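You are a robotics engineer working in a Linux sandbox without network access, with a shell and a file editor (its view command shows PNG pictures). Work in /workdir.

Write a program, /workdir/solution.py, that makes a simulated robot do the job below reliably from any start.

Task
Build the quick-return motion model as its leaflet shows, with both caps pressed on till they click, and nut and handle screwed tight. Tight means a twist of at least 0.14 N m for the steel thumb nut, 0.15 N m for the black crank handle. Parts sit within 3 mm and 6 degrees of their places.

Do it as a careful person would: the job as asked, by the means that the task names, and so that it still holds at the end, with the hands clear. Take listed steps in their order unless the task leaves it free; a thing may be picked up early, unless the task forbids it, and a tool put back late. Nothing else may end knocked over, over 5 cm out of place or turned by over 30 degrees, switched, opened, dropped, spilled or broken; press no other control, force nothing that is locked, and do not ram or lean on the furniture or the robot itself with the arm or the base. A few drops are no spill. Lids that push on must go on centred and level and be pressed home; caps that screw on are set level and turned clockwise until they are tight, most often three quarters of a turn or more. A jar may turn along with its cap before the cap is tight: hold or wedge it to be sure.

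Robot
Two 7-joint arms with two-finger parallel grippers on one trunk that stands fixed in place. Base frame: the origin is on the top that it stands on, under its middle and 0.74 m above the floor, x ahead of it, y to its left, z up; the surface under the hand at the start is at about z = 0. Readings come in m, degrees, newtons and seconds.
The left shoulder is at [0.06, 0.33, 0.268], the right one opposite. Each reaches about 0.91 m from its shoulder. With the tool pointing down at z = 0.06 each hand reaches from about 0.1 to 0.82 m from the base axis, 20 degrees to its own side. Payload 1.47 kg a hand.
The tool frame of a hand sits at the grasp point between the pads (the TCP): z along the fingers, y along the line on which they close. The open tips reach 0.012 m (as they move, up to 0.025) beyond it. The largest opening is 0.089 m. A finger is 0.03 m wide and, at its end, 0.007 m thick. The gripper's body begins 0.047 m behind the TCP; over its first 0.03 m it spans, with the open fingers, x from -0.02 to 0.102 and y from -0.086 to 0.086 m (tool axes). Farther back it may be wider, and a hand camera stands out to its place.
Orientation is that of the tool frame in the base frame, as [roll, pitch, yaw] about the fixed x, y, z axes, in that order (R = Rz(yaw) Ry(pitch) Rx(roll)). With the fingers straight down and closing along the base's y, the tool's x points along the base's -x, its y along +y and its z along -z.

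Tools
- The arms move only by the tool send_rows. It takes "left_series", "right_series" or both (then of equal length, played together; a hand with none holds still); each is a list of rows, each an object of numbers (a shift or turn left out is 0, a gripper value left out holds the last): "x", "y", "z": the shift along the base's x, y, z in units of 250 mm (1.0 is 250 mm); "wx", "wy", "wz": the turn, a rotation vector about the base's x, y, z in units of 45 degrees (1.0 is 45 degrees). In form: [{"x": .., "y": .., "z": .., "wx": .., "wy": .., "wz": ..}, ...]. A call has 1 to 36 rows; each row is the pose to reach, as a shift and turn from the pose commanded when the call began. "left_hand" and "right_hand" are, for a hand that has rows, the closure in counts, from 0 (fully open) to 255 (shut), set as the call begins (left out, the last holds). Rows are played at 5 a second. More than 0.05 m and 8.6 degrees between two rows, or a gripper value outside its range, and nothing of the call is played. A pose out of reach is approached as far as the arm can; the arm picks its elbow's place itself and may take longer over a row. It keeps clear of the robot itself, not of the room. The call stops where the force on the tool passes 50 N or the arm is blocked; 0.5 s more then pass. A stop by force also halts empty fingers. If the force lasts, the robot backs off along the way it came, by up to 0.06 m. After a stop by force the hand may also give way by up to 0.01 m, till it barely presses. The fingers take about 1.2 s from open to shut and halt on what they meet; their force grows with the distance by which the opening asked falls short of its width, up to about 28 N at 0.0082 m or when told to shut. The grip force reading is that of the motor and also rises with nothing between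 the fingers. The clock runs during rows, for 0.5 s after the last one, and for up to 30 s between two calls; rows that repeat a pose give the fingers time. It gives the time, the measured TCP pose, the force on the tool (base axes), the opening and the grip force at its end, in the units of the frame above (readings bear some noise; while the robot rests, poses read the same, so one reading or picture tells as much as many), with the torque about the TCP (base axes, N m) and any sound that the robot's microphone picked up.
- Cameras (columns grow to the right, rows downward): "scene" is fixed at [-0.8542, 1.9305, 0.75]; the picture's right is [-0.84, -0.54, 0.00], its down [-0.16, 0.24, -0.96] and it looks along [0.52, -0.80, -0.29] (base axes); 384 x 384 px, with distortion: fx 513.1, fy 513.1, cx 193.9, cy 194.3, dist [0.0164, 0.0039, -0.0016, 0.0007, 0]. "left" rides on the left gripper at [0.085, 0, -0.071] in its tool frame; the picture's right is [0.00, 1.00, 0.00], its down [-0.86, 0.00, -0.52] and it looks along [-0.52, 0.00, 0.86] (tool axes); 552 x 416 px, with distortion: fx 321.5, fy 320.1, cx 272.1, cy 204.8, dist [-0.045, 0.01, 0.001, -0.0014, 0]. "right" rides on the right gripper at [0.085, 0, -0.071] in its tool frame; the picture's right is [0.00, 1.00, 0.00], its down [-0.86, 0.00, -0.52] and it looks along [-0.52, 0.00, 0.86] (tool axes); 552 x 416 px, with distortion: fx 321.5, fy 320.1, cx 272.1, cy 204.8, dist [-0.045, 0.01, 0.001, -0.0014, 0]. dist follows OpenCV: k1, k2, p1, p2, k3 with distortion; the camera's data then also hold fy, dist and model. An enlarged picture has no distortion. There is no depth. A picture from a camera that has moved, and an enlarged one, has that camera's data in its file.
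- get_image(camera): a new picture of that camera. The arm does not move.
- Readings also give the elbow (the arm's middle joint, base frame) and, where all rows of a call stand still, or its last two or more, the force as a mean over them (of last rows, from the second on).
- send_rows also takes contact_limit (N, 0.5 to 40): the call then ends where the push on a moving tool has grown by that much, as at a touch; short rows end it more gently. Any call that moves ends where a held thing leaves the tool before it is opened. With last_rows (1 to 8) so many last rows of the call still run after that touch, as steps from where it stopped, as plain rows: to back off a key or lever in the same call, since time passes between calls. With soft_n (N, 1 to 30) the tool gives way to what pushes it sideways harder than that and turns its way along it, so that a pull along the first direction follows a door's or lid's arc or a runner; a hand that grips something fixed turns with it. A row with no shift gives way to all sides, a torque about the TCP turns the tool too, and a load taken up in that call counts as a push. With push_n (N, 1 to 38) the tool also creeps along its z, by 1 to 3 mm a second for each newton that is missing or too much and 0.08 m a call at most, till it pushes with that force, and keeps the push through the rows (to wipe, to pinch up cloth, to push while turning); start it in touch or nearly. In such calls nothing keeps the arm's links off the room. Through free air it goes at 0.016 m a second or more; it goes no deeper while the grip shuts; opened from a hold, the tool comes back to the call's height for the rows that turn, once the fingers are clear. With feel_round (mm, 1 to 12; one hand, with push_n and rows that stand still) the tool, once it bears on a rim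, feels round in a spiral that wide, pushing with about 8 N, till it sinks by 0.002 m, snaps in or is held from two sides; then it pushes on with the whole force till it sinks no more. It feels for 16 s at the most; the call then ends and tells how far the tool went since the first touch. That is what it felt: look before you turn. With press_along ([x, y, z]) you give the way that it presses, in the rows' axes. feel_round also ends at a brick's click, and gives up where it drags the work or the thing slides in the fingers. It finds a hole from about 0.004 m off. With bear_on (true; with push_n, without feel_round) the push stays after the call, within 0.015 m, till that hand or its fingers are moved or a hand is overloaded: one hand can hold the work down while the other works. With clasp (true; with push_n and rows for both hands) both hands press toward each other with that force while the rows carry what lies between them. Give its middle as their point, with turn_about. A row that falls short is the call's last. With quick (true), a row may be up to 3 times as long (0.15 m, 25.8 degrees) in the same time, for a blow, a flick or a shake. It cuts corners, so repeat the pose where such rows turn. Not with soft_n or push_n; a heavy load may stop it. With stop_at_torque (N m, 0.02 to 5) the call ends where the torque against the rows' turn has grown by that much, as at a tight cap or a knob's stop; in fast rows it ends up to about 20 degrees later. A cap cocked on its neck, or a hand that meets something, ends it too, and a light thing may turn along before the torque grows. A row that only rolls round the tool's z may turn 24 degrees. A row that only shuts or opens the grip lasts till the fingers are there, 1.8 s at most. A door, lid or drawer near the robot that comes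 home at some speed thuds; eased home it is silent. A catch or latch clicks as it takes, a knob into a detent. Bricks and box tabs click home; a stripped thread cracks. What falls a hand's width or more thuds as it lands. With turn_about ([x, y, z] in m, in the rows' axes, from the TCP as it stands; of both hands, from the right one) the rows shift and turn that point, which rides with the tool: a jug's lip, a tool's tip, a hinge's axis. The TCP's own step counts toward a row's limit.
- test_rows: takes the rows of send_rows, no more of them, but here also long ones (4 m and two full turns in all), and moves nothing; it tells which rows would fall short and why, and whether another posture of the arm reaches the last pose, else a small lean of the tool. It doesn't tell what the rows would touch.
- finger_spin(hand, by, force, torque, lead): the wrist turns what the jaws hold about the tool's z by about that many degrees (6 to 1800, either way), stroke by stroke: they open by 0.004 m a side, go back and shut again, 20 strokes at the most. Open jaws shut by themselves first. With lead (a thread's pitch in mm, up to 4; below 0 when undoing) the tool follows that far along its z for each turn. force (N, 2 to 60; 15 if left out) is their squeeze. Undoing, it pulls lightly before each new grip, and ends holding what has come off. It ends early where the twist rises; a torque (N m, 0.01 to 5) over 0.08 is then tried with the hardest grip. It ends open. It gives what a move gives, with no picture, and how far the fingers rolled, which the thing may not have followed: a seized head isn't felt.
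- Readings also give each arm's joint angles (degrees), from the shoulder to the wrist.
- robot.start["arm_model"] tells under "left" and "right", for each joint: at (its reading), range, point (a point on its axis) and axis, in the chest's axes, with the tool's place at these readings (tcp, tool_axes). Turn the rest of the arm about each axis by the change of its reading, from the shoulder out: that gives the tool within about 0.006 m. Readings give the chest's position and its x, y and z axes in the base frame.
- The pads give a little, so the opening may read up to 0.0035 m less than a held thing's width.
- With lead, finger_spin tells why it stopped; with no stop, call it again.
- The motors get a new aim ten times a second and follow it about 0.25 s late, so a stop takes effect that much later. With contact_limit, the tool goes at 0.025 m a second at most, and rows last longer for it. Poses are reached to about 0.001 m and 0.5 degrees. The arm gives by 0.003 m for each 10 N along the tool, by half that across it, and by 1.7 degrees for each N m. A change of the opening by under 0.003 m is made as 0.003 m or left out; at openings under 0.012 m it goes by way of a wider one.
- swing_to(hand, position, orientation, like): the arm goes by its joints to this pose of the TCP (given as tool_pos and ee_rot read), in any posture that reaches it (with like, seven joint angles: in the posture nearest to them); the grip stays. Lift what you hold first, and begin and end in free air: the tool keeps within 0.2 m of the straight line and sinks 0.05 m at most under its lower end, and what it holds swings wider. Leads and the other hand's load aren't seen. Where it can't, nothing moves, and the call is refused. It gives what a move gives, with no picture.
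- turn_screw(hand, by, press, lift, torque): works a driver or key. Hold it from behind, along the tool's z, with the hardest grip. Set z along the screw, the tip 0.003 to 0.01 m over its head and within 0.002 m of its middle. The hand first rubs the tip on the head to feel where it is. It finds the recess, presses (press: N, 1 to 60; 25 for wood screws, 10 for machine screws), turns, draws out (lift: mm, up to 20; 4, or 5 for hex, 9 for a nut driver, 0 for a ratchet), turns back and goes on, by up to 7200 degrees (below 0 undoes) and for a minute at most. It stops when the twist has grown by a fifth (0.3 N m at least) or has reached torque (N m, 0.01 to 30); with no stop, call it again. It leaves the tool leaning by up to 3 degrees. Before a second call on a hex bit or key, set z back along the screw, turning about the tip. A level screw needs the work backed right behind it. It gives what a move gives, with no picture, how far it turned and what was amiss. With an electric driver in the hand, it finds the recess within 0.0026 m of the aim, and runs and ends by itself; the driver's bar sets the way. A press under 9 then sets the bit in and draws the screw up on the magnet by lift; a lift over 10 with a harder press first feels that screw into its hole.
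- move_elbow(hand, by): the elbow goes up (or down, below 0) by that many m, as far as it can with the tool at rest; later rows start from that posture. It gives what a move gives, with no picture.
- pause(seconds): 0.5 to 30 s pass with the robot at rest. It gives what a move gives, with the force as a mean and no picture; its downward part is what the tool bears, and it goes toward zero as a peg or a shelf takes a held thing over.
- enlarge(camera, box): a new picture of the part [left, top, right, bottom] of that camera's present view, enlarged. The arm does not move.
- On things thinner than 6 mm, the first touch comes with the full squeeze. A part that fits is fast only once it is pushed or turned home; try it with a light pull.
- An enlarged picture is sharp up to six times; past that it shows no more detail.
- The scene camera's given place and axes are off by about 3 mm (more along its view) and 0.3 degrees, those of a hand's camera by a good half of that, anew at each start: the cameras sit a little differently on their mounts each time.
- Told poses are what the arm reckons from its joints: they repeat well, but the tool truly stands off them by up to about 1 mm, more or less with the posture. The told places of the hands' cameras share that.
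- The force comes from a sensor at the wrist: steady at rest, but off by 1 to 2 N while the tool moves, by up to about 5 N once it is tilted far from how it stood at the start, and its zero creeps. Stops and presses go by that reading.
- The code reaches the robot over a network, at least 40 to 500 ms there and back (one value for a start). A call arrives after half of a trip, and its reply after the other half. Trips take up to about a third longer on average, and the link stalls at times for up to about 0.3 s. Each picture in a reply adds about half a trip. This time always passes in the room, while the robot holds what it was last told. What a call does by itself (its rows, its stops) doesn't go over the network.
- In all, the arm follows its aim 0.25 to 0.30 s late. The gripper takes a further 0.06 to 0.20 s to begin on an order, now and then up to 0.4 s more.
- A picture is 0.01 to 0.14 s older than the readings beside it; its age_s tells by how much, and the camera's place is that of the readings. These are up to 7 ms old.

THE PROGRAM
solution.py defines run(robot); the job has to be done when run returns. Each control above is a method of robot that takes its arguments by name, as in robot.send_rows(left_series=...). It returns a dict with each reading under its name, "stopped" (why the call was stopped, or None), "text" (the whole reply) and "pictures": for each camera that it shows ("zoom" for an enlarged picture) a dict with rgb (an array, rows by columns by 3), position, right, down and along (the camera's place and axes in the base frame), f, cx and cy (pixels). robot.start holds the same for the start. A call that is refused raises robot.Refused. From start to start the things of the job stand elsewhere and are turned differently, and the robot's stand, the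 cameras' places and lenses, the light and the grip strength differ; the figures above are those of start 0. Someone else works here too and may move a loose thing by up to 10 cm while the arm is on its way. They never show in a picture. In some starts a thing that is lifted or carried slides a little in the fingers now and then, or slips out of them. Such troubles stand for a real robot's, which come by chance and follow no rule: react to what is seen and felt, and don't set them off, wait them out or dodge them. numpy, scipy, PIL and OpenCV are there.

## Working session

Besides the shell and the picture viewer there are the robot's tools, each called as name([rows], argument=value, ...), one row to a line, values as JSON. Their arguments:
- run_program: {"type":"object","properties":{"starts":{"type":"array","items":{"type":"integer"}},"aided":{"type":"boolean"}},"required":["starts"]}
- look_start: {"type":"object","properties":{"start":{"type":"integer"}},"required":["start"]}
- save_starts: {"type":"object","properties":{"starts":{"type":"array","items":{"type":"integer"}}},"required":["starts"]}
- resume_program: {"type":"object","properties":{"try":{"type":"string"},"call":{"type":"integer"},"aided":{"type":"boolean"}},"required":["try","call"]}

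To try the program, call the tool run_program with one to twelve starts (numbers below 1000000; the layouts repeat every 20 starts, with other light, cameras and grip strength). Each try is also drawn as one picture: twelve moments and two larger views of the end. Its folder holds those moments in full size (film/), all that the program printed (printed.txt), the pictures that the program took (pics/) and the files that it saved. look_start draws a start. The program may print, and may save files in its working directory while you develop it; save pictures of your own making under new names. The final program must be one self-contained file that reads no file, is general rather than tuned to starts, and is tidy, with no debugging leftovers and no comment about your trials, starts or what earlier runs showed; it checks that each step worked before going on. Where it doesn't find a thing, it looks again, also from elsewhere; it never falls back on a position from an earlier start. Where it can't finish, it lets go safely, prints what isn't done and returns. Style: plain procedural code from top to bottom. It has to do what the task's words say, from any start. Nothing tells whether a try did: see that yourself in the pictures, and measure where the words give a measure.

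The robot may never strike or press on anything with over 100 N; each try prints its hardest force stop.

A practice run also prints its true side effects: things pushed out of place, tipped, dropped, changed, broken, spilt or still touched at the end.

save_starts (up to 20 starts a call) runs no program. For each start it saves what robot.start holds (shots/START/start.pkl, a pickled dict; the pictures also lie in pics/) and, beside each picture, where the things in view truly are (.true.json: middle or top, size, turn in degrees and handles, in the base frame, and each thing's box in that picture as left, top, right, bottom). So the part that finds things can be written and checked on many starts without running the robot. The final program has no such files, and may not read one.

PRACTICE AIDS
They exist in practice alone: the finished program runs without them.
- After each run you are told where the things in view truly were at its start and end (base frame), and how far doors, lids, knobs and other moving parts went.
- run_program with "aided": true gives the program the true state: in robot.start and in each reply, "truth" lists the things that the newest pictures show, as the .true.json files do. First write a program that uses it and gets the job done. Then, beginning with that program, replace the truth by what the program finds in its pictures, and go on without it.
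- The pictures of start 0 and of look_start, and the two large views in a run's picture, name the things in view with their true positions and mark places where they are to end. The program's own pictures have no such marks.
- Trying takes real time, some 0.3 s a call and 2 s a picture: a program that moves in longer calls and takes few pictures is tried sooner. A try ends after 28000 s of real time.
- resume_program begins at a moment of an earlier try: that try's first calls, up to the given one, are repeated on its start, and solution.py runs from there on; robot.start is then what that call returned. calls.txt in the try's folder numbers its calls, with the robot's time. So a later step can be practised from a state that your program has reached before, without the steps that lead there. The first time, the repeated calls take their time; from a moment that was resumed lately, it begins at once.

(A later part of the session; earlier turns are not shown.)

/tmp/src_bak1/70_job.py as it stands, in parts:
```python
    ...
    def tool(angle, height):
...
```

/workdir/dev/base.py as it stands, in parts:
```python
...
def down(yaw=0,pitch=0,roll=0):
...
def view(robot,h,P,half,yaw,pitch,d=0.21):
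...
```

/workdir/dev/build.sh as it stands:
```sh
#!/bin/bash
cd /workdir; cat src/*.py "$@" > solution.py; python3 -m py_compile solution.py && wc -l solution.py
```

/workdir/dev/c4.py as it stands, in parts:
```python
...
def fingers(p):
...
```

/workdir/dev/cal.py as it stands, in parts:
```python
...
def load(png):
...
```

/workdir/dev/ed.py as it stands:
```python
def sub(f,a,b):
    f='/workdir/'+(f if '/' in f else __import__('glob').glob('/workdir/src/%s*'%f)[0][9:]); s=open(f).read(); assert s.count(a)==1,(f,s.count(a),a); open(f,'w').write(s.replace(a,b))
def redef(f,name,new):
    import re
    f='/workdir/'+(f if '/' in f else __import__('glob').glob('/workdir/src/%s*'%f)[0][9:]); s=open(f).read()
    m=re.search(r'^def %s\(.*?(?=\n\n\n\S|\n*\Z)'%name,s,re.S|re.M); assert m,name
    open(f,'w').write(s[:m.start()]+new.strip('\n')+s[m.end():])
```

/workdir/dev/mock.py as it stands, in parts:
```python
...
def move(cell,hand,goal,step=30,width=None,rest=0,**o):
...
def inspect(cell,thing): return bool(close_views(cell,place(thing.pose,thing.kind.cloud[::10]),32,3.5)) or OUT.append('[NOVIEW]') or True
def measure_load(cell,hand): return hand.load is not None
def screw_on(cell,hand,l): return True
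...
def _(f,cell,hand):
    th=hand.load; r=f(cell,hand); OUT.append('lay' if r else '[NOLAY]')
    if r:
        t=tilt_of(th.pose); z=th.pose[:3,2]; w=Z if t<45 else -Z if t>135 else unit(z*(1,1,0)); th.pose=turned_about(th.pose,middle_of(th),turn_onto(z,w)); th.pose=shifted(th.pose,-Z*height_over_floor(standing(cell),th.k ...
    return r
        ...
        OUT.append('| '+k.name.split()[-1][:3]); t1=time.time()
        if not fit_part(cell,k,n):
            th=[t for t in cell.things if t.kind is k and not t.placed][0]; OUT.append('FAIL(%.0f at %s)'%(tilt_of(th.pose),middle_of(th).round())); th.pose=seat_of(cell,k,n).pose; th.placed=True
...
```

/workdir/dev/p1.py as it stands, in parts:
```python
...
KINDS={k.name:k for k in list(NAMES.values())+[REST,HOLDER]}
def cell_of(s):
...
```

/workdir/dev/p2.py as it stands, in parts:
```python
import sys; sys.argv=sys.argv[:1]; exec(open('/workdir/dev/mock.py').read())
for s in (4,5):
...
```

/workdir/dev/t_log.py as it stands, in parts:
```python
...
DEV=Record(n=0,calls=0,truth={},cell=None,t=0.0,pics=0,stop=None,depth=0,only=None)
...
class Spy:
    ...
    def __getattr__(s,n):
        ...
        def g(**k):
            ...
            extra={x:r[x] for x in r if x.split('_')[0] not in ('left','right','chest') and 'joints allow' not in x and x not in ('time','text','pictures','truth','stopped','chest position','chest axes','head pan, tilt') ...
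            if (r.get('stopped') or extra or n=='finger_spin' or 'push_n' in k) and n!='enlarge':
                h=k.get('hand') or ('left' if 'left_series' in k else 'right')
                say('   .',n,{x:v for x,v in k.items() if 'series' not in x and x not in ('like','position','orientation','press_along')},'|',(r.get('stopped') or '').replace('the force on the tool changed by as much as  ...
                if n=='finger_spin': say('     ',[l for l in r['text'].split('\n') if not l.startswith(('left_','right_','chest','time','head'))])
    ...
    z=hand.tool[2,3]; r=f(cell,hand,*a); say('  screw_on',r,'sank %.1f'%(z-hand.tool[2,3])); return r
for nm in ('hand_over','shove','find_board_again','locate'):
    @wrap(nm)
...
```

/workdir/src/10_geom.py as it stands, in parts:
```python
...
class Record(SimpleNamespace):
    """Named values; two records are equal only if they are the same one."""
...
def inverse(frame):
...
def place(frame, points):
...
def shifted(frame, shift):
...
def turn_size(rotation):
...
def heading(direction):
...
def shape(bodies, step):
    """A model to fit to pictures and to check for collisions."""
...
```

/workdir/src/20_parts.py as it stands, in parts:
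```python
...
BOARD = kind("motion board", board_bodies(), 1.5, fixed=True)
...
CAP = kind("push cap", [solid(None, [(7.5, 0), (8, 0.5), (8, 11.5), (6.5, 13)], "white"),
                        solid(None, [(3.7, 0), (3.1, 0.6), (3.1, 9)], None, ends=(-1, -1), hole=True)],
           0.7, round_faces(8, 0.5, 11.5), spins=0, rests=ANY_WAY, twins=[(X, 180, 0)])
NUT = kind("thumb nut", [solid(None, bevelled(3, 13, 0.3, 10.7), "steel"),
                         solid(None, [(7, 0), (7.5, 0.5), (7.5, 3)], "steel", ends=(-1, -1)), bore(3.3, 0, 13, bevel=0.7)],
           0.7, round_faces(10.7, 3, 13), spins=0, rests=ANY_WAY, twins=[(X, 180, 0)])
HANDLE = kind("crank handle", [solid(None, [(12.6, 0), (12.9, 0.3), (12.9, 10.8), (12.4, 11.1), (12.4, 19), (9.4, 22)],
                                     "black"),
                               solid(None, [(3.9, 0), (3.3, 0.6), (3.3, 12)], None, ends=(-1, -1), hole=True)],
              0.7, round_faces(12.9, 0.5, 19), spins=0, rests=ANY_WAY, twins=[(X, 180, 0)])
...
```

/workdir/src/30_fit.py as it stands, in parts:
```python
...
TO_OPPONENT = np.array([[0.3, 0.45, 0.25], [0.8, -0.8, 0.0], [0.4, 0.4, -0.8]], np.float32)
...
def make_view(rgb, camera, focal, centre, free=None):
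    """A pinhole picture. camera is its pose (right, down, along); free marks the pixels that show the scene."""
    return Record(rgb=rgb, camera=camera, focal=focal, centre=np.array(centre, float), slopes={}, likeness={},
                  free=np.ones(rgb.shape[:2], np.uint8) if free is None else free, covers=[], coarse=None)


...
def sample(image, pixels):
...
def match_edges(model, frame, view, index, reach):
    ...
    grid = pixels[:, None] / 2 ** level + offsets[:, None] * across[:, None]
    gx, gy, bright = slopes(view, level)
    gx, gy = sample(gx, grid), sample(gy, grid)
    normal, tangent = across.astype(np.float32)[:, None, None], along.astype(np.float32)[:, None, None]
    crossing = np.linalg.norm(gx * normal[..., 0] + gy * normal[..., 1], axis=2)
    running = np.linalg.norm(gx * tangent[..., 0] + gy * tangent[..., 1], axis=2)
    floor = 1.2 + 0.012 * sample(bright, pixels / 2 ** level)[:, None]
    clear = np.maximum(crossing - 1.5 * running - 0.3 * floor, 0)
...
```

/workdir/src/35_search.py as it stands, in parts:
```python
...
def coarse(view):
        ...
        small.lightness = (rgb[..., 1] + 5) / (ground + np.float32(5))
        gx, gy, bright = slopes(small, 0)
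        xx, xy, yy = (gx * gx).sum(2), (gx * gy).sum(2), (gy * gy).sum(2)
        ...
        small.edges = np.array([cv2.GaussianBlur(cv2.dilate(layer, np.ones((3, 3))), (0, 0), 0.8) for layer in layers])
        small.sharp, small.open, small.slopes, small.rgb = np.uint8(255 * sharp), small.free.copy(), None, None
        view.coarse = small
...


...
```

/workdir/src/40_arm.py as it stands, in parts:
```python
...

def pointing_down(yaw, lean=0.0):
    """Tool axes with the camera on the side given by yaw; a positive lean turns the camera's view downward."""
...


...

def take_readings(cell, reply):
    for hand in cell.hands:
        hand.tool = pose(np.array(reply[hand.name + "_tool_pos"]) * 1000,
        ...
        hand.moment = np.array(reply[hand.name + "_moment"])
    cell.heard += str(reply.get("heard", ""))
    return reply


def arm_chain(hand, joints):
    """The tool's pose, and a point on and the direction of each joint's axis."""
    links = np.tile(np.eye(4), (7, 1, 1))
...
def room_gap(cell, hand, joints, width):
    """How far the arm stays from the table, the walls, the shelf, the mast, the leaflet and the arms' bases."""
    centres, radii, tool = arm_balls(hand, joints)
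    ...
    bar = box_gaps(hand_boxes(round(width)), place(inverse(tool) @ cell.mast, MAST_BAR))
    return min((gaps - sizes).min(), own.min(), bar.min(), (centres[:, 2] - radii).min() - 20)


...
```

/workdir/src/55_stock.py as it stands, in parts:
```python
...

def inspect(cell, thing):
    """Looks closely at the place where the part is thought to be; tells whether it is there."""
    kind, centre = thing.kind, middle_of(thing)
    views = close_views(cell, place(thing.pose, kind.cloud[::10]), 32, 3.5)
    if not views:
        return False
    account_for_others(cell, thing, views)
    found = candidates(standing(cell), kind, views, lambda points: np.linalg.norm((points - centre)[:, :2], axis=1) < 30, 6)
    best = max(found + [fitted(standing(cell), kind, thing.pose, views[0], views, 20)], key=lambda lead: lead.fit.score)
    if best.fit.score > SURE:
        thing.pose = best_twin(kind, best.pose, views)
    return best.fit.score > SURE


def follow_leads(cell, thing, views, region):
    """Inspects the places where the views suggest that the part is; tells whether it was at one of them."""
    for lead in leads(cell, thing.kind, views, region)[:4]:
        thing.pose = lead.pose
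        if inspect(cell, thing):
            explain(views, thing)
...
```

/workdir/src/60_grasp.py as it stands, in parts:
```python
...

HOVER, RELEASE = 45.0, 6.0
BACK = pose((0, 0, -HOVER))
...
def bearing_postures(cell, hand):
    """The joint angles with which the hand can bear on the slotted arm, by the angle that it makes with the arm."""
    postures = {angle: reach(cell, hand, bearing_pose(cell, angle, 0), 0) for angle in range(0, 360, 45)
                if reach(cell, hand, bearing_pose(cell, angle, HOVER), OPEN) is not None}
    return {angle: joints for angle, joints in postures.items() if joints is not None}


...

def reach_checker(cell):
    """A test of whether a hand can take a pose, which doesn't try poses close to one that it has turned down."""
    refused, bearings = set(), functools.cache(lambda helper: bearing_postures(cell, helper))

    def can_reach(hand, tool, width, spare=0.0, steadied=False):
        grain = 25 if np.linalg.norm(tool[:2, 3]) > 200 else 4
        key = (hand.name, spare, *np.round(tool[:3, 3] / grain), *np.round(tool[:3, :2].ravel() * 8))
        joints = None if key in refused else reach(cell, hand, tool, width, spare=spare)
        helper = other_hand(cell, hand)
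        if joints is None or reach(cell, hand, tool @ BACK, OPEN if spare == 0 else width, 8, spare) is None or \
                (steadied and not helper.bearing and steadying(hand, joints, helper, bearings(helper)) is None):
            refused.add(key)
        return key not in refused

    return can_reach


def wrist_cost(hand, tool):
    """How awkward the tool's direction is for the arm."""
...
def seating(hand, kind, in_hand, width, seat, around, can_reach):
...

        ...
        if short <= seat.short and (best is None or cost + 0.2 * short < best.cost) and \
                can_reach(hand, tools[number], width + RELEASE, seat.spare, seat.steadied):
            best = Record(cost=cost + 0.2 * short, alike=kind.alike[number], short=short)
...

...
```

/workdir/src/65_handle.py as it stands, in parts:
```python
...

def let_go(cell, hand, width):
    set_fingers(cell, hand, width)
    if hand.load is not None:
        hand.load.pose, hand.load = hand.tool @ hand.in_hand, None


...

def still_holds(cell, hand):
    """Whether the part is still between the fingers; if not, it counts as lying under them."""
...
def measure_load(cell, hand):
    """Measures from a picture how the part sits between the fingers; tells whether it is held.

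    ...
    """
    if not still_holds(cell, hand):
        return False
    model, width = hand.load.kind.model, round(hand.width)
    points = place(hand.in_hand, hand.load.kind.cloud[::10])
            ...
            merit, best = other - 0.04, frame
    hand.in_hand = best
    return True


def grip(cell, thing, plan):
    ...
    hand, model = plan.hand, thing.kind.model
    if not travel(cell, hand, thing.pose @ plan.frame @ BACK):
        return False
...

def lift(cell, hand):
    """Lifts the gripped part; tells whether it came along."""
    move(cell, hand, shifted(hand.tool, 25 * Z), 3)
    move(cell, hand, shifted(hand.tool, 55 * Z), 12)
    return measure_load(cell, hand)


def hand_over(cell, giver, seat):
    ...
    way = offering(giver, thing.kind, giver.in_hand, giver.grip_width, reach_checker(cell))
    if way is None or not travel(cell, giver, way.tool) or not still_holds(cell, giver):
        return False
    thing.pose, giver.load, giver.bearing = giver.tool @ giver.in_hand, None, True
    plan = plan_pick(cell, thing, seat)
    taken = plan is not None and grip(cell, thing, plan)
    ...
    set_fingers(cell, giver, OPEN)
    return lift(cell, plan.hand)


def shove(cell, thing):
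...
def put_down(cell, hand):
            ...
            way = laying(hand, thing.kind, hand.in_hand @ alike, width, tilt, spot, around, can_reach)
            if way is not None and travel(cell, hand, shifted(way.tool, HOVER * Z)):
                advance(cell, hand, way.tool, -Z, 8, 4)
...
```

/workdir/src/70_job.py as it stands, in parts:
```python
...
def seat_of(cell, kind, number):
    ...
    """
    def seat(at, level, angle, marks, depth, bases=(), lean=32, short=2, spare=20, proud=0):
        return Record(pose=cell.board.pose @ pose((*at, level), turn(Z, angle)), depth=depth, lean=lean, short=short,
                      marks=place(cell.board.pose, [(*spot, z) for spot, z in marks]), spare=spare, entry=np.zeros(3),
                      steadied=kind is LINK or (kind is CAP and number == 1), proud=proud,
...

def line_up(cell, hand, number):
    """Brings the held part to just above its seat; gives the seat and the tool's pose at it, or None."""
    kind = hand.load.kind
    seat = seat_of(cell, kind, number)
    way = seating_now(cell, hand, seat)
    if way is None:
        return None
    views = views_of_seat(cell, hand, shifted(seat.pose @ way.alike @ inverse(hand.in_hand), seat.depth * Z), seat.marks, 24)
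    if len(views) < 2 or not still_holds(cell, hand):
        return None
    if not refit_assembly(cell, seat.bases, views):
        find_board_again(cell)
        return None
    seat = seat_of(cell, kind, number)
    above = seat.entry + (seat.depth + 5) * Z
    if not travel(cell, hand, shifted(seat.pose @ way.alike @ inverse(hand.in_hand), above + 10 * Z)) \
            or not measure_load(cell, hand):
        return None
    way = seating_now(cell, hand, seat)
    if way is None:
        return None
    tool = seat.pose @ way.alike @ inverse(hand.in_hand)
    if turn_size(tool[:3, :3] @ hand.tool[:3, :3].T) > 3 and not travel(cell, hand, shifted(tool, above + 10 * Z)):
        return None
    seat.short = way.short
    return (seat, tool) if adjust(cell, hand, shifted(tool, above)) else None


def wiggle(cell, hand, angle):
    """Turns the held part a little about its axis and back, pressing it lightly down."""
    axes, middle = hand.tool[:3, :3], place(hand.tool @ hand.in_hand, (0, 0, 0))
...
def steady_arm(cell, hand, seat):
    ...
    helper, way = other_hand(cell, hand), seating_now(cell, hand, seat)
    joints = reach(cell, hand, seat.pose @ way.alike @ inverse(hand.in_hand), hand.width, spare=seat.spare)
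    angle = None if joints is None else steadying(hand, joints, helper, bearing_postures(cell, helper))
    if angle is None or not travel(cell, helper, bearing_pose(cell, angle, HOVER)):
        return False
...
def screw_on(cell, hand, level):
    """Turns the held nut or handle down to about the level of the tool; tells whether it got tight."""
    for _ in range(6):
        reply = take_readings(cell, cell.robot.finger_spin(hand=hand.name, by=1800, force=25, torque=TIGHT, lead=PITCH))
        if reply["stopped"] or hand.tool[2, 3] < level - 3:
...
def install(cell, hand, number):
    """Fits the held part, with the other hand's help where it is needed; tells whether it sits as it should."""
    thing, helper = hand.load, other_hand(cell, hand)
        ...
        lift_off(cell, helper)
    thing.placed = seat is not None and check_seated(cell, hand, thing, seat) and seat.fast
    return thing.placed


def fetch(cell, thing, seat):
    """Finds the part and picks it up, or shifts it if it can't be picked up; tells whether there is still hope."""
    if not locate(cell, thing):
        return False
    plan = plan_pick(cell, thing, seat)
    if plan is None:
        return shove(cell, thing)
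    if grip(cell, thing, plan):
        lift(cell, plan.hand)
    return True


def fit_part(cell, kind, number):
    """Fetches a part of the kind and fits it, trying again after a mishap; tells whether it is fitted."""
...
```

```bash
cd /workdir; awk '$1>=599 && $1<=614' runs/028_start5/log.txt | cut -c1-200 | grep -v "hardest"; cat > dev/p6.py <<'E'
__name__='x'; exec(open('/workdir/dev/p1.py').read())
cell=cell_of(5); d=pickle.load(open('/workdir/runs/028_start5/c0588.pkl','rb')); vars(cell).update(d['cell']); cell.things=[Record(kind=KINDS[n],pose=p,placed=q) for n,p,q in d['things']]; cell.board=[t for t in cell.things if t.kind is BOARD][0]
k=pickle.load(open('/workdir/runs/028_start5/k0602_load_push_cap.pkl','rb')); L=cell.hands[0]
th=[t for t in cell.things if t.kind is CAP and not t.placed][0]; L.load=th; L.in_hand=k['pose']; L.tool=k['tool']; L.width=16; L.joints=posture(L,L.tool)
spot=free_spot(cell,th); print(spot)
for tilt in (0,90):
    way=laying(L,CAP,L.in_hand,16,tilt,spot,surroundings(standing(cell),spot),reach_checker(cell))
    if way: break
print(way.tool[:3,3],lean_of(way.tool),heading(way.tool[:3,0]),heading(way.tool[:3,2]))
for tw in (0,35,-35,70,-70):
    for dz in (45,0):
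        q=posture(L,shifted(way.tool,dz*Z),tw)
        if q is not None:
            c,r,_=arm_balls(L,q); i=np.argmin(c[:,2]-r); print(tw,dz,q.round(),round(room_gap(cell,L,q,16)),'low',c[i].round(),r[i],'j6',arm_chain(L,q)[1][4:7].round().tolist())
print(L.points, L.axes.round(2), L.zero)
E
python3 dev/p6.py
```

```text
 599 1155  grip True w 16.1/16.0
 602 1160   load e0.75 d [-0.03, 0.01, 0.14] [-0.1 -0.2 -0. ] err [ 0.1 -0.1 -0.2] tilt 179/180 cpu 0.1
 604 1163    REFUSED swing_to it found no way there; nothing moved
 605 1163    REFUSED swing_to it found no way there; nothing moved
 609 1177    . send_rows {'contact_limit': 4} |  {'the left forearm leant on something, up to 22 N': ''} z 37.6 F [-0.1, 1.0, -0.7] M [-0.18, -0.08, -0.01] w 16.1 yaw -75.2
 610 1180   advance left 12.0 F [-0.2  1.1 -0.5] off [5.2, -2.1]
 614 1188  put_down True [429.4   9.2  64.5] lean 66
[440.   -43.68   0.  ]
[435.7  -28.1   26.43] 64.99999999999997 -74.52759470406691 -74.52759470406691
0 45 [ 20.  43.   0. 135. -56. -64.   2.] 26 low [365. 221. 126.] 80.0 j6 [[370.0, 219.0, 107.0], [370.0, 219.0, 107.0], [399.0, 103.0, 135.0]]
0 0 [  30.   27.    0.  136.  128.   54. -166.] 9 low [404.  85.  81.] 52.0 j6 [[366.0, 152.0, 198.0], [366.0, 152.0, 198.0], [399.0, 103.0, 90.0]]
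35 45 [-16.  50.  35. 139. -53. -44. -20.] 28 low [341. 218. 128.] 80.0 j6 [[343.0, 210.0, 111.0], [343.0, 210.0, 111.0], [399.0, 103.0, 135.0]]
35 0 [-16.  60.  35. 136. -51. -44. -30.] -12 low [332. 214.  88.] 80.0 j6 [[332.0, 204.0, 71.0], [332.0, 204.0, 71.0], [399.0, 103.0, 90.0]]
-35 45 [  66.   23.  -35.  140.  128.   60. -153.] 54 low [404.  85. 126.] 52.0 j6 [[350.0, 151.0, 237.0], [350.0, 151.0, 237.0], [399.0, 103.0, 135.0]]
-35 0 [  66.   33.  -35.  138.  133.   67. -155.] 9 low [404.  85.  81.] 52.0 j6 [[353.0, 151.0, 193.0], [353.0, 151.0, 193.0], [399.0, 103.0, 90.0]]
70 45 [-43.  77.  70. 147.   3. -28. -91.] 54 low [404.  85. 126.] 52.0 j6 [[303.0, 167.0, 177.0], [303.0, 167.0, 177.0], [399.0, 103.0, 135.0]]
70 0 [ -44.   91.   70.  143.   15.  -29. -113.] 9 low [404.  85.  81.] 52.0 j6 [[312.0, 157.0, 158.0], [312.0, 157.0, 158.0], [399.0, 103.0, 90.0]]
-70 45 [ 102.   52.  -70.  143.  140.   84. -133.] -6 low [404.  85. 126.] 52.0 j6 [[328.0, 152.0, 223.0], [328.0, 152.0, 223.0], [399.0, 103.0, 135.0]]
[[ 60.  330.1 268. ]
 [ 60.  330.1 268. ]
 [-33.4 509.4 480.1]
 [  7.5 495.4 509.9]
 [303.2 327.1 597. ]
 [303.2 327.1 597. ]
 [365.6 283.8 500. ]] [[ 0.    0.   -1.  ]
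 [ 0.89  0.46  0.  ]
 [ 0.32 -0.61 -0.72]
 [ 0.54  0.74 -0.39]
 [-0.82  0.57 -0.05]
 [ 0.57  0.82  0.  ]
 [ 0.   -0.    1.  ]] [  62.49  -43.62  -34.64  125.21  -23.14   92.69 -145.18]
```

```bash
cd /workdir; cp -r src /tmp/src_bak2; python3 - <<'E'
exec(open('/workdir/dev/ed.py').read())
# 1 gradient windows
redef('30','slopes','''
def slopes(rgb, level):
    """Gradients of brightness and two colour differences, and the brightness, on a picture halved level times."""
    image = rgb.astype(np.float32) @ TO_OPPONENT.T
    for _ in range(level):
        image = cv2.pyrDown(image)
    image = cv2.GaussianBlur(image, (0, 0), 0.8 if level == 0 else 0.5)
    return cv2.Scharr(image, -1, 1, 0) / 32, cv2.Scharr(image, -1, 0, 1) / 32, cv2.GaussianBlur(image[..., 0], (0, 0), 2.0)


def slopes_at(view, level, grid):
    """The slopes at a grid of pixels. They are worked out for a window round it, which is kept for the next call."""
    size = np.array(view.rgb.shape[1::-1]) >> level
    low, high = np.clip(grid.min((0, 1)) - 8, 0, size - 2), np.clip(grid.max((0, 1)) + 8, 2, size)
    window = view.windows.get(level)
    if window is None or (low < window.low).any() or (high > window.high).any():
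        low, high = np.clip([low - 24, high + 24], 0, size).astype(int)
        (left, top), (right, bottom) = low << level, high << level
        window = view.windows[level] = Record(low=low, high=high, maps=slopes(view.rgb[top:bottom, left:right], level))
    return [sample(image, grid - window.low) for image in window.maps]
''')
sub('30','slopes={}, likeness','windows={}, likeness')
sub('30','''    gx, gy, bright = slopes(view, level)
    gx, gy = sample(gx, grid), sample(gy, grid)
''','''    gx, gy, bright = slopes_at(view, level, grid)
''')
sub('30','floor = 1.2 + 0.012 * sample(bright, pixels / 2 ** level)[:, None]','floor = 1.2 + 0.012 * bright[:, [len(offsets) // 2]]')
sub('35','slopes(small, 0)','slopes(rgb, 0)')
sub('35','small.sharp, small.open, small.slopes, small.rgb = np.uint8(255 * sharp), small.free.copy(), None, None','small.open, small.rgb = small.free.copy(), None')
# 2 postures that hold over the approach
redef('40','reach','''
def reach(cell, hand, goal, width, margin=6.0, spare=0.0, stops=()):
    """Joint angles for the goal that keep the margin from the room and let the wrist turn by spare, or None.

    The same posture has to serve at the stops nearby: rows of (tool pose, opening).
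    """
    def has_room(joints, opening):
        return (joints is not None and room_gap(cell, hand, joints, opening) > margin
                and not (other.bearing and arms_gap(hand, joints, other, other.joints) < APART))

    if np.linalg.norm(place(goal, (0, 0, -247)) - hand.points[0]) > 720:
        return None
    other = other_hand(cell, hand)
    close = np.linalg.norm(goal[:3, 3] - hand.tool[:3, 3]) < 160 and turn_size(goal[:3, :3] @ hand.tool[:3, :3].T) < 25
    for twist in [None] * int(close) + [0, 35, -35, 70, -70]:
        joints = posture(hand, goal, near=hand.joints) if twist is None else posture(hand, goal, twist)
        if joints is None or abs(joints[6]) > 171 - spare or any(np.abs(joints - bad).max() < 8 for bad in hand.shunned):
            continue
        if has_room(joints, width) and all(has_room(posture(hand, stop, near=joints), opening) for stop, opening in stops):
            return joints
    return None
''')
redef('45','travel','''
def travel(cell, hand, goal, final=None, width=None):
    """Takes the tool to the goal through free air; tells whether it got there. A posture that fails is shunned.

    The posture suits the final pose, if one is given, to which the tool is to go on with that width of opening.
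    """
    final, stops = (goal, []) if final is None else (final, [(goal, hand.width)])
    for _ in range(3):
        joints, began = reach(cell, hand, final, width or hand.width, stops=stops), hand.joints
        if joints is None:
            break
        for way in itertools.islice(routes(cell, hand, goal, posture(hand, goal, near=joints)), 6):
            if make_room(cell, hand, postures_along(hand, way)) and follow(cell, hand, way):
                return True
            if np.abs(hand.joints - began).max() > 1:
                break
        hand.shunned.append(joints)
    return False
''')
redef('60','reach_checker','''
def reach_checker(cell):
    """A test of whether a hand can work at a pose, which doesn't try poses close to one that it has turned down."""
    refused, bearings = set(), functools.cache(lambda helper: bearing_postures(cell, helper))

    def can_reach(hand, tool, width, seat=None):
        grain, helper = 25 if np.linalg.norm(tool[:2, 3]) > 200 else 4, other_hand(cell, hand)
        key = (hand.name, seat is None, *np.round(tool[:3, 3] / grain), *np.round(tool[:3, :2].ravel() * 8))
        if key not in refused:
            stops = [(shifted(tool, HOVER * Z), width), (tool @ BACK, OPEN if seat is None else width)]
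            joints = reach(cell, hand, tool, width, 7, 0 if seat is None else SPARE, stops)
            if joints is None or (seat is not None and seat.steadied and not helper.bearing
                                  and steadying(hand, joints, helper, bearings(helper)) is None):
                refused.add(key)
        return key not in refused

    return can_reach
''')
sub('60','HOVER, RELEASE = 45.0, 6.0','HOVER, RELEASE, SPARE = 45.0, 6.0, 20.0')
sub('60','can_reach(hand, tools[number], width + RELEASE, seat.spare, seat.steadied)','can_reach(hand, tools[number], width + RELEASE, seat)')
sub('60','''    postures = {angle: reach(cell, hand, bearing_pose(cell, angle, 0), 0) for angle in range(0, 360, 45)
                if reach(cell, hand, bearing_pose(cell, angle, HOVER), OPEN) is not None}
''','''    postures = {angle: reach(cell, hand, bearing_pose(cell, angle, 0), 0, stops=[(bearing_pose(cell, angle, HOVER), OPEN)])
                for angle in range(0, 360, 45)}
''')
sub('70','short=2, spare=20, proud=0)','short=2, proud=0)')
sub('70',' spare=spare, entry',' entry')
sub('70','spare=seat.spare','spare=SPARE')
sub('70','travel(cell, helper, bearing_pose(cell, angle, HOVER))','travel(cell, helper, bearing_pose(cell, angle, HOVER), bearing_pose(cell, angle, 0), 1)')
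sub('65','travel(cell, hand, thing.pose @ plan.frame @ BACK)','travel(cell, hand, thing.pose @ plan.frame @ BACK, thing.pose @ plan.frame, plan.opening)')
sub('65','''        if all(hand_gap(around, tool, 0, 1) > 1.5 and reach(cell, hand, tool, 0) is not None for tool in (first, last)) \\
                and travel(cell, hand, first @ BACK):''','''        if all(hand_gap(around, tool, 0, 1) > 1.5 and reach(cell, hand, tool, 0) is not None for tool in (first, last)) \\
                and travel(cell, hand, first @ BACK, first, 1):''')
sub('65','travel(cell, hand, shifted(way.tool, HOVER * Z))','travel(cell, hand, shifted(way.tool, HOVER * Z), way.tool)')
# 3 the arm and the things
sub('40','''    return min((gaps - sizes).min(), own.min(), bar.min(), (centres[:, 2] - radii).min() - 20)
''','''    low = centres[:, 2] - radii < 75
    things = [(box_gaps(thing.kind.model.bounds[None], place(inverse(thing.pose), centres[low])) - radii[low]).min()
              for thing in (standing(cell) if low.any() else ())]
    return min((gaps - sizes).min(), own.min(), bar.min(), (centres[:, 2] - radii).min() - 20, *things)
''')
sub('40','"""How far the arm stays from the table, the walls, the shelf, the mast, the leaflet and the arms\' bases."""','"""How far the arm stays from the table and the things on it, the walls, the shelf, the mast and the arms\' bases."""')
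# 4 slips
sub('40','''def pointing_down(''','''class Slip(Exception):
    """A part has left the fingers unasked."""


def pointing_down(''')
sub('40','''    cell.heard += str(reply.get("heard", ""))
''','''    cell.heard += str(reply.get("heard", ""))
    for hand in cell.hands:
        if hand.load is not None and abs(hand.width - hand.squeezed) > 4:
            release(hand)
            raise Slip
''')
sub('40','''def take_readings(cell, reply):
''','''def release(hand):
    """Counts the held part as left where it is."""
    if hand.load is not None:
        hand.load.pose, hand.load = hand.tool @ hand.in_hand, None


def take_readings(cell, reply):
''')
redef('65','let_go','''
def let_go(cell, hand, width):
    release(hand)
    set_fingers(cell, hand, width)
''')
redef('65','still_holds','''
def clear_after_slip(cell, thing):
    """Frees the hands after the part has slipped out; it counts as lying where it was last held."""
    if not over_model(standing(cell), middle_of(thing)[None])[0] or middle_of(thing)[2] > 80:
        thing.pose = shifted(thing.pose, -Z * height_over_floor(standing(cell), thing.kind, thing.pose))
    for hand in cell.hands:
        if hand.tool[2, 3] < 110:
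            lift_off(cell, hand)
        elif hand.width < OPEN - 5:
            set_fingers(cell, hand, OPEN)
''')
sub('65','''sits between the fingers; tells whether it is held.''','''sits between the fingers.''')
sub('65','''    if not still_holds(cell, hand):
        return False
    model, width''','''    model, width''')
sub('65','''    hand.in_hand = best
    return True
''','''    hand.in_hand = best
''')
redef('65','lift','''
def lift(cell, hand):
    move(cell, hand, shifted(hand.tool, 25 * Z), 3)
    move(cell, hand, shifted(hand.tool, 55 * Z), 12)
    measure_load(cell, hand)
''')
sub('65',' or not travel(cell, giver, way.tool) or not still_holds(cell, giver):',' or not travel(cell, giver, way.tool):')
sub('65','''    thing.pose, giver.load, giver.bearing = giver.tool @ giver.in_hand, None, True
''','''    release(giver)
    giver.bearing = True
''')
sub('65','''    return lift(cell, plan.hand)
''','''    lift(cell, plan.hand)
    return True
''')
redef('70','line_up','''
def line_up(cell, hand, number):
    """Brings the held part to just above its seat; gives the seat and the tool's pose at it, or None."""
    def tool_at_seat():
        return seat.pose @ way.alike @ inverse(hand.in_hand)

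    kind = hand.load.kind
    seat = seat_of(cell, kind, number)
    way = seating_now(cell, hand, seat)
    if way is None:
        return None
    views = views_of_seat(cell, hand, shifted(tool_at_seat(), seat.depth * Z), seat.marks, 24)
    if len(views) < 2:
        return None
    if not refit_assembly(cell, seat.bases, views):
        find_board_again(cell)
        return None
    seat = seat_of(cell, kind, number)
    above = seat.entry + (seat.depth + 5) * Z
    if not travel(cell, hand, shifted(tool_at_seat(), above + 10 * Z), tool_at_seat()):
        return None
    measure_load(cell, hand)
    way = seating_now(cell, hand, seat)
    if way is None:
        return None
    tool, seat.short = tool_at_seat(), way.short
    if turn_size(tool[:3, :3] @ hand.tool[:3, :3].T) > 3 and not travel(cell, hand, shifted(tool, above + 10 * Z), tool):
        return None
    return (seat, tool) if adjust(cell, hand, shifted(tool, above)) else None
''')
sub('70','''    for _ in range(6):
        reply = take''','''    release(hand)
    for _ in range(6):
        reply = take''')
redef('70','fit_part','''
def next_move(cell, thing, number):
    """Does what the part's state calls for; tells whether there is still hope of fitting it."""
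    hand, seat = holder_of(cell, thing), seat_of(cell, thing.kind, number)
    if hand is None:
        return fetch(cell, thing, seat)
    if seating_now(cell, hand, seat) is not None:
        install(cell, hand, number)
    elif abs(hand.in_hand[1, 2]) < 0.5 or not hand_over(cell, hand, seat):
        put_down(cell, hand)
    return True


def fit_part(cell, kind, number):
    """Fetches a part of the kind and fits it, trying again after a mishap; tells whether it is fitted."""
    thing = min((thing for thing in cell.things if thing.kind is kind and not thing.placed),
                key=lambda thing: thing.pose is None)
    for attempt in range(24):
        for hand in cell.hands if attempt % 6 == 0 else ():
            hand.shunned.clear()
        try:
            if not next_move(cell, thing, number) or thing.placed:
                break
        except Slip:
            clear_after_slip(cell, thing)
    return thing.placed
''')
redef('70','fetch','''
def fetch(cell, thing, seat):
    """Finds the part and picks it up, or shifts it if it can't be picked up; tells whether there is still hope."""
    if not locate(cell, thing):
        return False
    thing.placed = thing.kind not in (CAP, NUT, HANDLE) and same_pose(thing.kind, thing.pose, seat.pose, 2.2, 5)
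    plan = None if thing.placed else plan_pick(cell, thing, seat)
    if plan is None:
        return thing.placed or shove(cell, thing)
    if grip(cell, thing, plan):
        lift(cell, plan.hand)
    return True
''')
sub('70','''where it is needed; tells whether it sits as it should."""''','''where it is needed, and notes whether it sits as it should."""''')
sub('70','''and seat.fast
    return thing.placed
''','''and seat.fast
''')
# 5 look again if the part is off the picture's middle
redef('55','inspect','''
def inspect(cell, thing):
    """Looks closely at the place where the part is thought to be, and again if it lies otherwise; tells if it is there."""
    kind = thing.kind
    for _ in range(3):
        expected, centre = thing.pose, middle_of(thing)
        views = close_views(cell, place(expected, kind.cloud[::10]), 32, 3.5)
        if not views:
            return False
        account_for_others(cell, thing, views)
        found = candidates(standing(cell), kind, views, lambda points: np.linalg.norm((points - centre)[:, :2], axis=1) < 34, 6)
        best = max(found + [fitted(standing(cell), kind, expected, views[0], views, 20)], key=lambda lead: lead.fit.score)
        if best.fit.score < SURE:
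            return False
        thing.pose = best_twin(kind, best.pose, views)
        if np.linalg.norm(middle_of(thing) - centre) < 12:
            break
    return True
''')
sub('dev/t_log.py','''r=f(cell,hand)
    if r:
        k=hand.load.kind; v=DEV.views[-1]''','''r=f(cell,hand)
    if True:
        k=hand.load.kind; v=DEV.views[-1]''')
sub('dev/t_log.py',"for nm in ('hand_over','shove',","for nm in ('clear_after_slip','hand_over','shove',")
sub('dev/t_log.py',"            if (r.get('stopped') or extra or","            if 'hardest press of base, trunk or arm so far' in extra and getattr(DEV,'hp',0)==(extra['hardest press of base, trunk or arm so far'],extra.get('stops so far')): extra.pop('hardest press of base, trunk or arm so far'); extra.pop('stops so far',0)\n            else: DEV.hp=(extra.get('hardest press of base, trunk or arm so far'),extra.get('stops so far'))\n            if (r.get('stopped') or extra or")
sub('dev/t_log.py',"'yaw',r[h+'_ee_rot'][2])","'yaw',r[h+'_ee_rot'][2],r[h+'_joint angles'] if any('leant' in x for x in r) else '')")
sub('dev/mock.py','def measure_load(cell,hand): return hand.load is not None','def measure_load(cell,hand): pass')
E
grep -n "still_holds\|\.sharp\|seat.spare" src/*.py; dev/build.sh; (timeout 560 python3 dev/mock.py 8 0 1 2 3 4 5 6 7 9 > /tmp/m2.txt 2>&1 &  timeout 560 python3 dev/mock.py 10 11 12 13 14 15 16 17 18 19 > /tmp/m8.txt 2>&1; wait); cat /tmp/m2.txt /tmp/m8.txt | cut -c1-600 | python3 -c "
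import sys,re
for l in sys.stdin:
    p=l.strip().split('|'); print(p[0],'|'.join(x for x in p[1:] if re.search(r'\[|FAIL|lay|shove|\ds',x)))"
```

```text
2280 solution.py
8 51s 175   cap r5.7p180 [gap -7 121 lift [164. 215. 107.] l0 [ 79.  24.   0. 106.  -0.  50. -26.]] lay 115 l4.0p90 25 r1.4 16s | arr r6.5+7p45 21s 
0 30s 162   pin l1.9p15 17s | cap l5.8p45 lay 25 r1.1 
1 21s 159   rai r2.8+7p90 l2.6 [gap 123 -21 set_fingers [377. -38. 207.] l90 [ 18.  -7.   0. 164. 126.  76. -72.]] 
2 23s 167   cap l4.3p90 lay 25 r0.6 
3 16s 170   lin l2.2p15 [gap -0 26 lift [ 235. -325.  119.] l15 [  71.   64.   -0.   36.   12.   89. -123.]] | nut shove True [24.  9.  0.] l1.1+11 
4 15s 157  
5 19s 168   blo r4.8+11p30 lay 0 r2.7 | cap l0.8 lay 0 r0.8 
6 13s 158  
7 22s 167   ram r2.4p45 lay 0 r0.7 
9 14s 158  
10 53s 161   blo l4.9p75 lay 25 r3.0 | cap r2.9+7 [Tr arm-39] 38s 
11 23s 172   blo l4.8p75 lay 15 l2.8 | ram l3.2p45 lay 0 l1.2 
12 17s 169   cap l1.2 lay 0 r1.4 
13 14s 159  
14 16s 171   rai l3.0p90 r1.7 [gap 130 -16 set_fingers [406.  55. 207.] l90 [ 16.  -6.   0. 163. 128.  75. -72.]] | nut l2.7p30 lay 10 r0.3 
15 16s 159   lin r1.2p15 [Tr arm349] r2.1p15 
16 14s 160   lin r1.2p15 [Tr arm347] r2.0p15 
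17 30s 170   pin r5.3p180 lay 115 l5.7+11p30 16s | cap l1.1 lay 0 r0.8 
```

run_program(starts=[0,1,2,3,8], aided=true)

```text
start 0: the program ran to its end; ended at 1290 s after 685 calls; force stops 0; side effects: none; picture: runs/029_start0/film.png
truly, at the start (base frame, m): motion board middle [0.297, 0.051, 0.028], turned -91.0 degrees; blue crank wheel middle [0.306, 0.329, 0.027], turned -14.0 degrees; orange timing pin middle [0.239, 0.41, 0.026], turned 116.0 degrees; yellow slotted arm middle [0.41, 0.437, 0.025], turned 11.0 degrees; brass slide block middle [0.298, 0.51, 0.01], turned 171.0 degrees; guide rail middle [0.331, -0.186, 0.015], turned -112.0 degrees; guide rail middle [0.459, -0.256, 0.015], turned 125.0 degrees; green ram middle [0.216, -0.174, 0.03], turned -95.0 degrees; black link middle [0.227, -0.348, 0.021], turned -7.0 degrees; curved red arrow middle [0.427, -0.394, 0.014], turned 91.0 degrees; double red arrow middle [0.334, -0.34, 0.014], turned -43.0 degrees; white push cap middle [0.422, 0.23, 0.008], turned -5.0 degrees; white push cap middle [0.319, 0.569, 0.007], turned -173.0 degrees; steel thumb nut middle [0.454, 0.275, 0.015], turned 52.0 degrees; black crank handle middle [0.434, 0.329, 0.019], turned -110.0 degrees; parts board middle [0.34, 0.372, 0.014], turned -91.0 degrees
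truly, at the end (base frame, m): motion board middle [0.297, 0.051, 0.028], turned -91.0 degrees; blue crank wheel middle [0.329, 0.08, 0.038], turned -91.0 degrees; orange timing pin middle [0.296, 0.081, 0.026], turned 8.0 degrees; yellow slotted arm middle [0.351, 0.081, 0.048], turned -78.0 degrees; brass slide block middle [0.351, 0.08, 0.042], turned 12.0 degrees; guide rail middle [0.26, -0.013, 0.023], turned -91.0 degrees; guide rail middle [0.26, -0.053, 0.023], turned 89.0 degrees; green ram middle [0.299, -0.033, 0.038], turned -91.0 degrees; black link middle [0.336, -0.026, 0.048], turned 10.0 degrees; curved red arrow middle [0.272, 0.084, 0.022], turned -90.0 degrees; double red arrow middle [0.26, -0.085, 0.022], turned -90.0 degrees; white push cap middle [0.299, -0.033, 0.058], turned 141.0 degrees; white push cap middle [0.373, -0.02, 0.058], turned 110.0 degrees; steel thumb nut middle [0.33, 0.18, 0.051], turned -165.0 degrees; black crank handle middle [0.351, 0.08, 0.058], turned -167.0 degrees; motion model leaflet middle [0.63, 0.027, 0.133], turned -91.0 degrees

start 1: the program ran to its end; ended at 1870 s after 1276 calls; force stops 0; side effects: motion cap0 is still touched; picture: runs/029_start1/film.png
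truly, at the start (base frame, m): motion board middle [0.281, 0.054, 0.028], turned -87.0 degrees; blue crank wheel middle [0.206, 0.369, 0.027], turned -8.0 degrees; orange timing pin middle [0.359, 0.287, 0.026], turned -138.0 degrees; yellow slotted arm middle [0.457, 0.437, 0.02], turned -28.0 degrees; brass slide block middle [0.29, 0.29, 0.013], turned -7.0 degrees; guide rail middle [0.343, -0.209, 0.015], turned 11.0 degrees; guide rail middle [0.487, -0.375, 0.006], turned -93.0 degrees; green ram middle [0.474, -0.255, 0.03], turned -89.0 degrees; black link middle [0.225, -0.346, 0.021], turned -4.0 degrees; curved red arrow middle [0.257, -0.189, 0.014], turned -135.0 degrees; double red arrow middle [0.345, -0.363, 0.014], turned -173.0 degrees; white push cap middle [0.226, 0.234, 0.007], turned -50.0 degrees; white push cap middle [0.478, 0.393, 0.015], turned 177.0 degrees; steel thumb nut middle [0.428, 0.36, 0.015], turned 112.0 degrees; black crank handle middle [0.333, 0.384, 0.019], turned 106.0 degrees; motion model leaflet middle [0.624, 0.04, 0.133], turned -90.0 degrees
truly, at the end (base frame, m): motion board middle [0.279, 0.058, 0.028], turned -86.0 degrees; blue crank wheel middle [0.309, 0.09, 0.038], turned -86.0 degrees; orange timing pin middle [0.276, 0.088, 0.026], turned -166.0 degrees; yellow slotted arm middle [0.409, 0.096, 0.021], turned -68.0 degrees; brass slide block middle [0.33, 0.092, 0.042], turned -75.0 degrees; guide rail middle [0.248, -0.009, 0.023], turned -86.0 degrees; guide rail middle [0.251, -0.048, 0.023], turned -86.0 degrees; green ram middle [0.277, -0.026, 0.038], turned -86.0 degrees; black link middle [0.477, 0.023, 0.009], turned -144.0 degrees; curved red arrow middle [0.257, -0.189, 0.014], turned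 -135.0 degrees; double red arrow middle [0.345, -0.363, 0.014], turned -173.0 degrees; white push cap middle [0.381, -0.017, 0.121], turned -145.0 degrees; white push cap middle [0.277, -0.026, 0.058], turned 104.0 degrees; steel thumb nut middle [0.428, 0.36, 0.015], turned 112.0 degrees; black crank handle middle [0.333, 0.384, 0.019], turned 106.0 degrees; motion model leaflet middle [0.624, 0.04, 0.133], turned -90.0 degrees
Not done: the push cap

start 2: the program ran to its end; ended at 1697 s after 893 calls; force stops 0; side effects: motion stroke is still touched; picture: runs/029_start2/film.png
truly, at the start (base frame, m): motion board middle [0.263, -0.013, 0.028], turned -178.0 degrees; blue crank wheel middle [0.264, 0.263, 0.027], turned -90.0 degrees; orange timing pin middle [0.296, 0.418, 0.026], turned 128.0 degrees; yellow slotted arm middle [0.363, 0.408, 0.02], turned 86.0 degrees; brass slide block middle [0.273, 0.182, 0.005], turned -178.0 degrees; guide rail middle [0.256, -0.27, 0.015], turned -97.0 degrees; guide rail middle [0.397, -0.187, 0.015], turned 61.0 degrees; green ram middle [0.373, -0.398, 0.03], turned 44.0 degrees; black link middle [0.256, -0.382, 0.021], turned 5.0 degrees; curved red arrow middle [0.417, -0.279, 0.014], turned 33.0 degrees; double red arrow middle [0.475, -0.396, 0.014], turned -150.0 degrees; white push cap middle [0.332, 0.47, 0.008], turned 2.0 degrees; white push cap middle [0.478, 0.198, 0.015], turned -150.0 degrees; steel thumb nut middle [0.226, 0.356, 0.015], turned -150.0 degrees; black crank handle middle [0.476, 0.406, 0.019], turned -73.0 degrees; parts board middle [0.356, 0.325, 0.014], turned -90.0 degrees
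truly, at the end (base frame, m): motion board middle [0.264, -0.014, 0.028], turned -178.0 degrees; blue crank wheel middle [0.295, -0.045, 0.038], turned -178.0 degrees; orange timing pin middle [0.294, -0.012, 0.026], turned 38.0 degrees; yellow slotted arm middle [0.296, -0.067, 0.049], turned -166.0 degrees; brass slide block middle [0.295, -0.067, 0.042], turned -165.0 degrees; guide rail middle [0.159, 0.018, 0.023], turned -178.0 degrees; guide rail middle [0.198, 0.019, 0.023], turned -177.0 degrees; green ram middle [0.18, -0.02, 0.038], turned -177.0 degrees; black link middle [0.188, -0.056, 0.048], turned 102.0 degrees; curved red arrow middle [0.417, -0.279, 0.014], turned 33.0 degrees; double red arrow middle [0.34, 0.326, 0.095], turned -91.0 degrees; white push cap middle [0.196, -0.092, 0.058], turned -98.0 degrees; white push cap middle [0.18, -0.02, 0.058], turned -180.0 degrees; steel thumb nut middle [0.395, -0.041, 0.051], turned 164.0 degrees; black crank handle middle [0.295, -0.067, 0.058], turned -159.0 degrees; parts board middle [0.356, 0.325, 0.014], turned -90.0 degrees
Not done: the double arrow

start 3: the program ran to its end; ended at 1228 s after 827 calls; force stops 0; side effects: none; picture: runs/029_start3/film.png
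truly, at the start (base frame, m): motion board middle [0.292, 0.062, 0.028], turned 171.0 degrees; blue crank wheel middle [0.247, 0.284, 0.027], turned -176.0 degrees; orange timing pin middle [0.324, 0.248, 0.026], turned 38.0 degrees; yellow slotted arm middle [0.278, 0.448, 0.025], turned -146.0 degrees; brass slide block middle [0.343, 0.401, 0.013], turned 75.0 degrees; guide rail middle [0.282, -0.153, 0.015], turned -102.0 degrees; guide rail middle [0.424, -0.373, 0.015], turned -65.0 degrees; green ram middle [0.263, -0.273, 0.03], turned 166.0 degrees; black link middle [0.23, -0.324, 0.021], turned -12.0 degrees; curved red arrow middle [0.443, -0.238, 0.014], turned -176.0 degrees; double red arrow middle [0.26, -0.392, 0.012], turned -106.0 degrees; white push cap middle [0.438, 0.514, 0.01], turned -150.0 degrees; white push cap middle [0.409, 0.343, 0.015], turned -107.0 degrees; steel thumb nut middle [0.524, 0.307, 0.01], turned 76.0 degrees; black crank handle middle [0.528, 0.459, 0.015], turned 109.0 degrees; motion model leaflet middle [0.626, 0.06, 0.133], turned -90.0 degrees
truly, at the end (base frame, m): motion board middle [0.292, 0.062, 0.028], turned 171.0 degrees; blue crank wheel middle [0.316, 0.026, 0.038], turned 170.0 degrees; orange timing pin middle [0.322, 0.059, 0.026], turned -39.0 degrees; yellow slotted arm middle [0.313, 0.004, 0.048], turned -177.0 degrees; brass slide block middle [0.312, 0.004, 0.042], turned 4.0 degrees; guide rail middle [0.235, 0.108, 0.023], turned -9.0 degrees; guide rail middle [0.196, 0.115, 0.023], turned -9.0 degrees; green ram middle [0.208, 0.073, 0.038], turned 171.0 degrees; black link middle [0.21, 0.036, 0.048], turned 92.0 degrees; curved red arrow middle [0.443, -0.238, 0.014], turned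 -176.0 degrees; double red arrow middle [0.26, -0.392, 0.012], turned -106.0 degrees; white push cap middle [0.211, -0.001, 0.057], turned 41.0 degrees; white push cap middle [0.208, 0.073, 0.058], turned -159.0 degrees; steel thumb nut middle [0.524, 0.307, 0.01], turned 76.0 degrees; black crank handle middle [0.313, 0.004, 0.058], turned 58.0 degrees; parts board middle [0.356, 0.375, 0.014], turned -90.0 degrees
Not done: the thumb nut

start 8: the program ran to its end; ended at 1187 s after 846 calls; force stops 0; side effects: motion cap0 is still touched; picture: runs/029_start8/film.png
truly, at the start (base frame, m): motion board middle [0.254, -0.035, 0.028], turned -178.0 degrees; blue crank wheel middle [0.291, 0.273, 0.027], turned 97.0 degrees; orange timing pin middle [0.278, 0.196, 0.026], turned 25.0 degrees; yellow slotted arm middle [0.356, 0.363, 0.03], turned 0.0 degrees; brass slide block middle [0.459, 0.415, 0.009], turned -155.0 degrees; guide rail middle [0.268, -0.254, 0.015], turned -91.0 degrees; guide rail middle [0.187, -0.341, 0.015], turned -33.0 degrees; green ram middle [0.472, -0.475, 0.03], turned 32.0 degrees; black link middle [0.251, -0.432, 0.021], turned -1.0 degrees; curved red arrow middle [0.438, -0.272, 0.014], turned -133.0 degrees; double red arrow middle [0.362, -0.399, 0.014], turned -91.0 degrees; white push cap middle [0.505, 0.334, 0.015], turned -172.0 degrees; white push cap middle [0.167, 0.206, 0.007], turned -71.0 degrees; steel thumb nut middle [0.236, 0.162, 0.015], turned -43.0 degrees; black crank handle middle [0.453, 0.278, 0.019], turned -33.0 degrees; parts board middle [0.356, 0.275, 0.014], turned -90.0 degrees
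truly, at the end (base frame, m): motion board middle [0.255, -0.036, 0.028], turned -178.0 degrees; blue crank wheel middle [0.286, -0.066, 0.038], turned -176.0 degrees; orange timing pin middle [0.284, -0.034, 0.026], turned -9.0 degrees; yellow slotted arm middle [0.287, -0.089, 0.048], turned -165.0 degrees; brass slide block middle [0.287, -0.089, 0.042], turned 105.0 degrees; guide rail middle [0.189, -0.002, 0.023], turned -178.0 degrees; guide rail middle [0.15, -0.004, 0.023], turned 2.0 degrees; green ram middle [0.289, 0.055, 0.282], turned -100.0 degrees; black link middle [0.252, 0.061, 0.271], turned -11.0 degrees; curved red arrow middle [0.438, -0.272, 0.014], turned -133.0 degrees; double red arrow middle [0.362, -0.399, 0.014], turned -91.0 degrees; white push cap middle [0.279, 0.055, 0.299], turned -166.0 degrees; white push cap middle [0.167, 0.206, 0.007], turned -71.0 degrees; steel thumb nut middle [0.236, 0.162, 0.015], turned -43.0 degrees; black crank handle middle [0.453, 0.278, 0.019], turned -33.0 degrees; parts board middle [0.338, -0.355, 0.009], turned -91.0 degrees
Not done: the push cap
```

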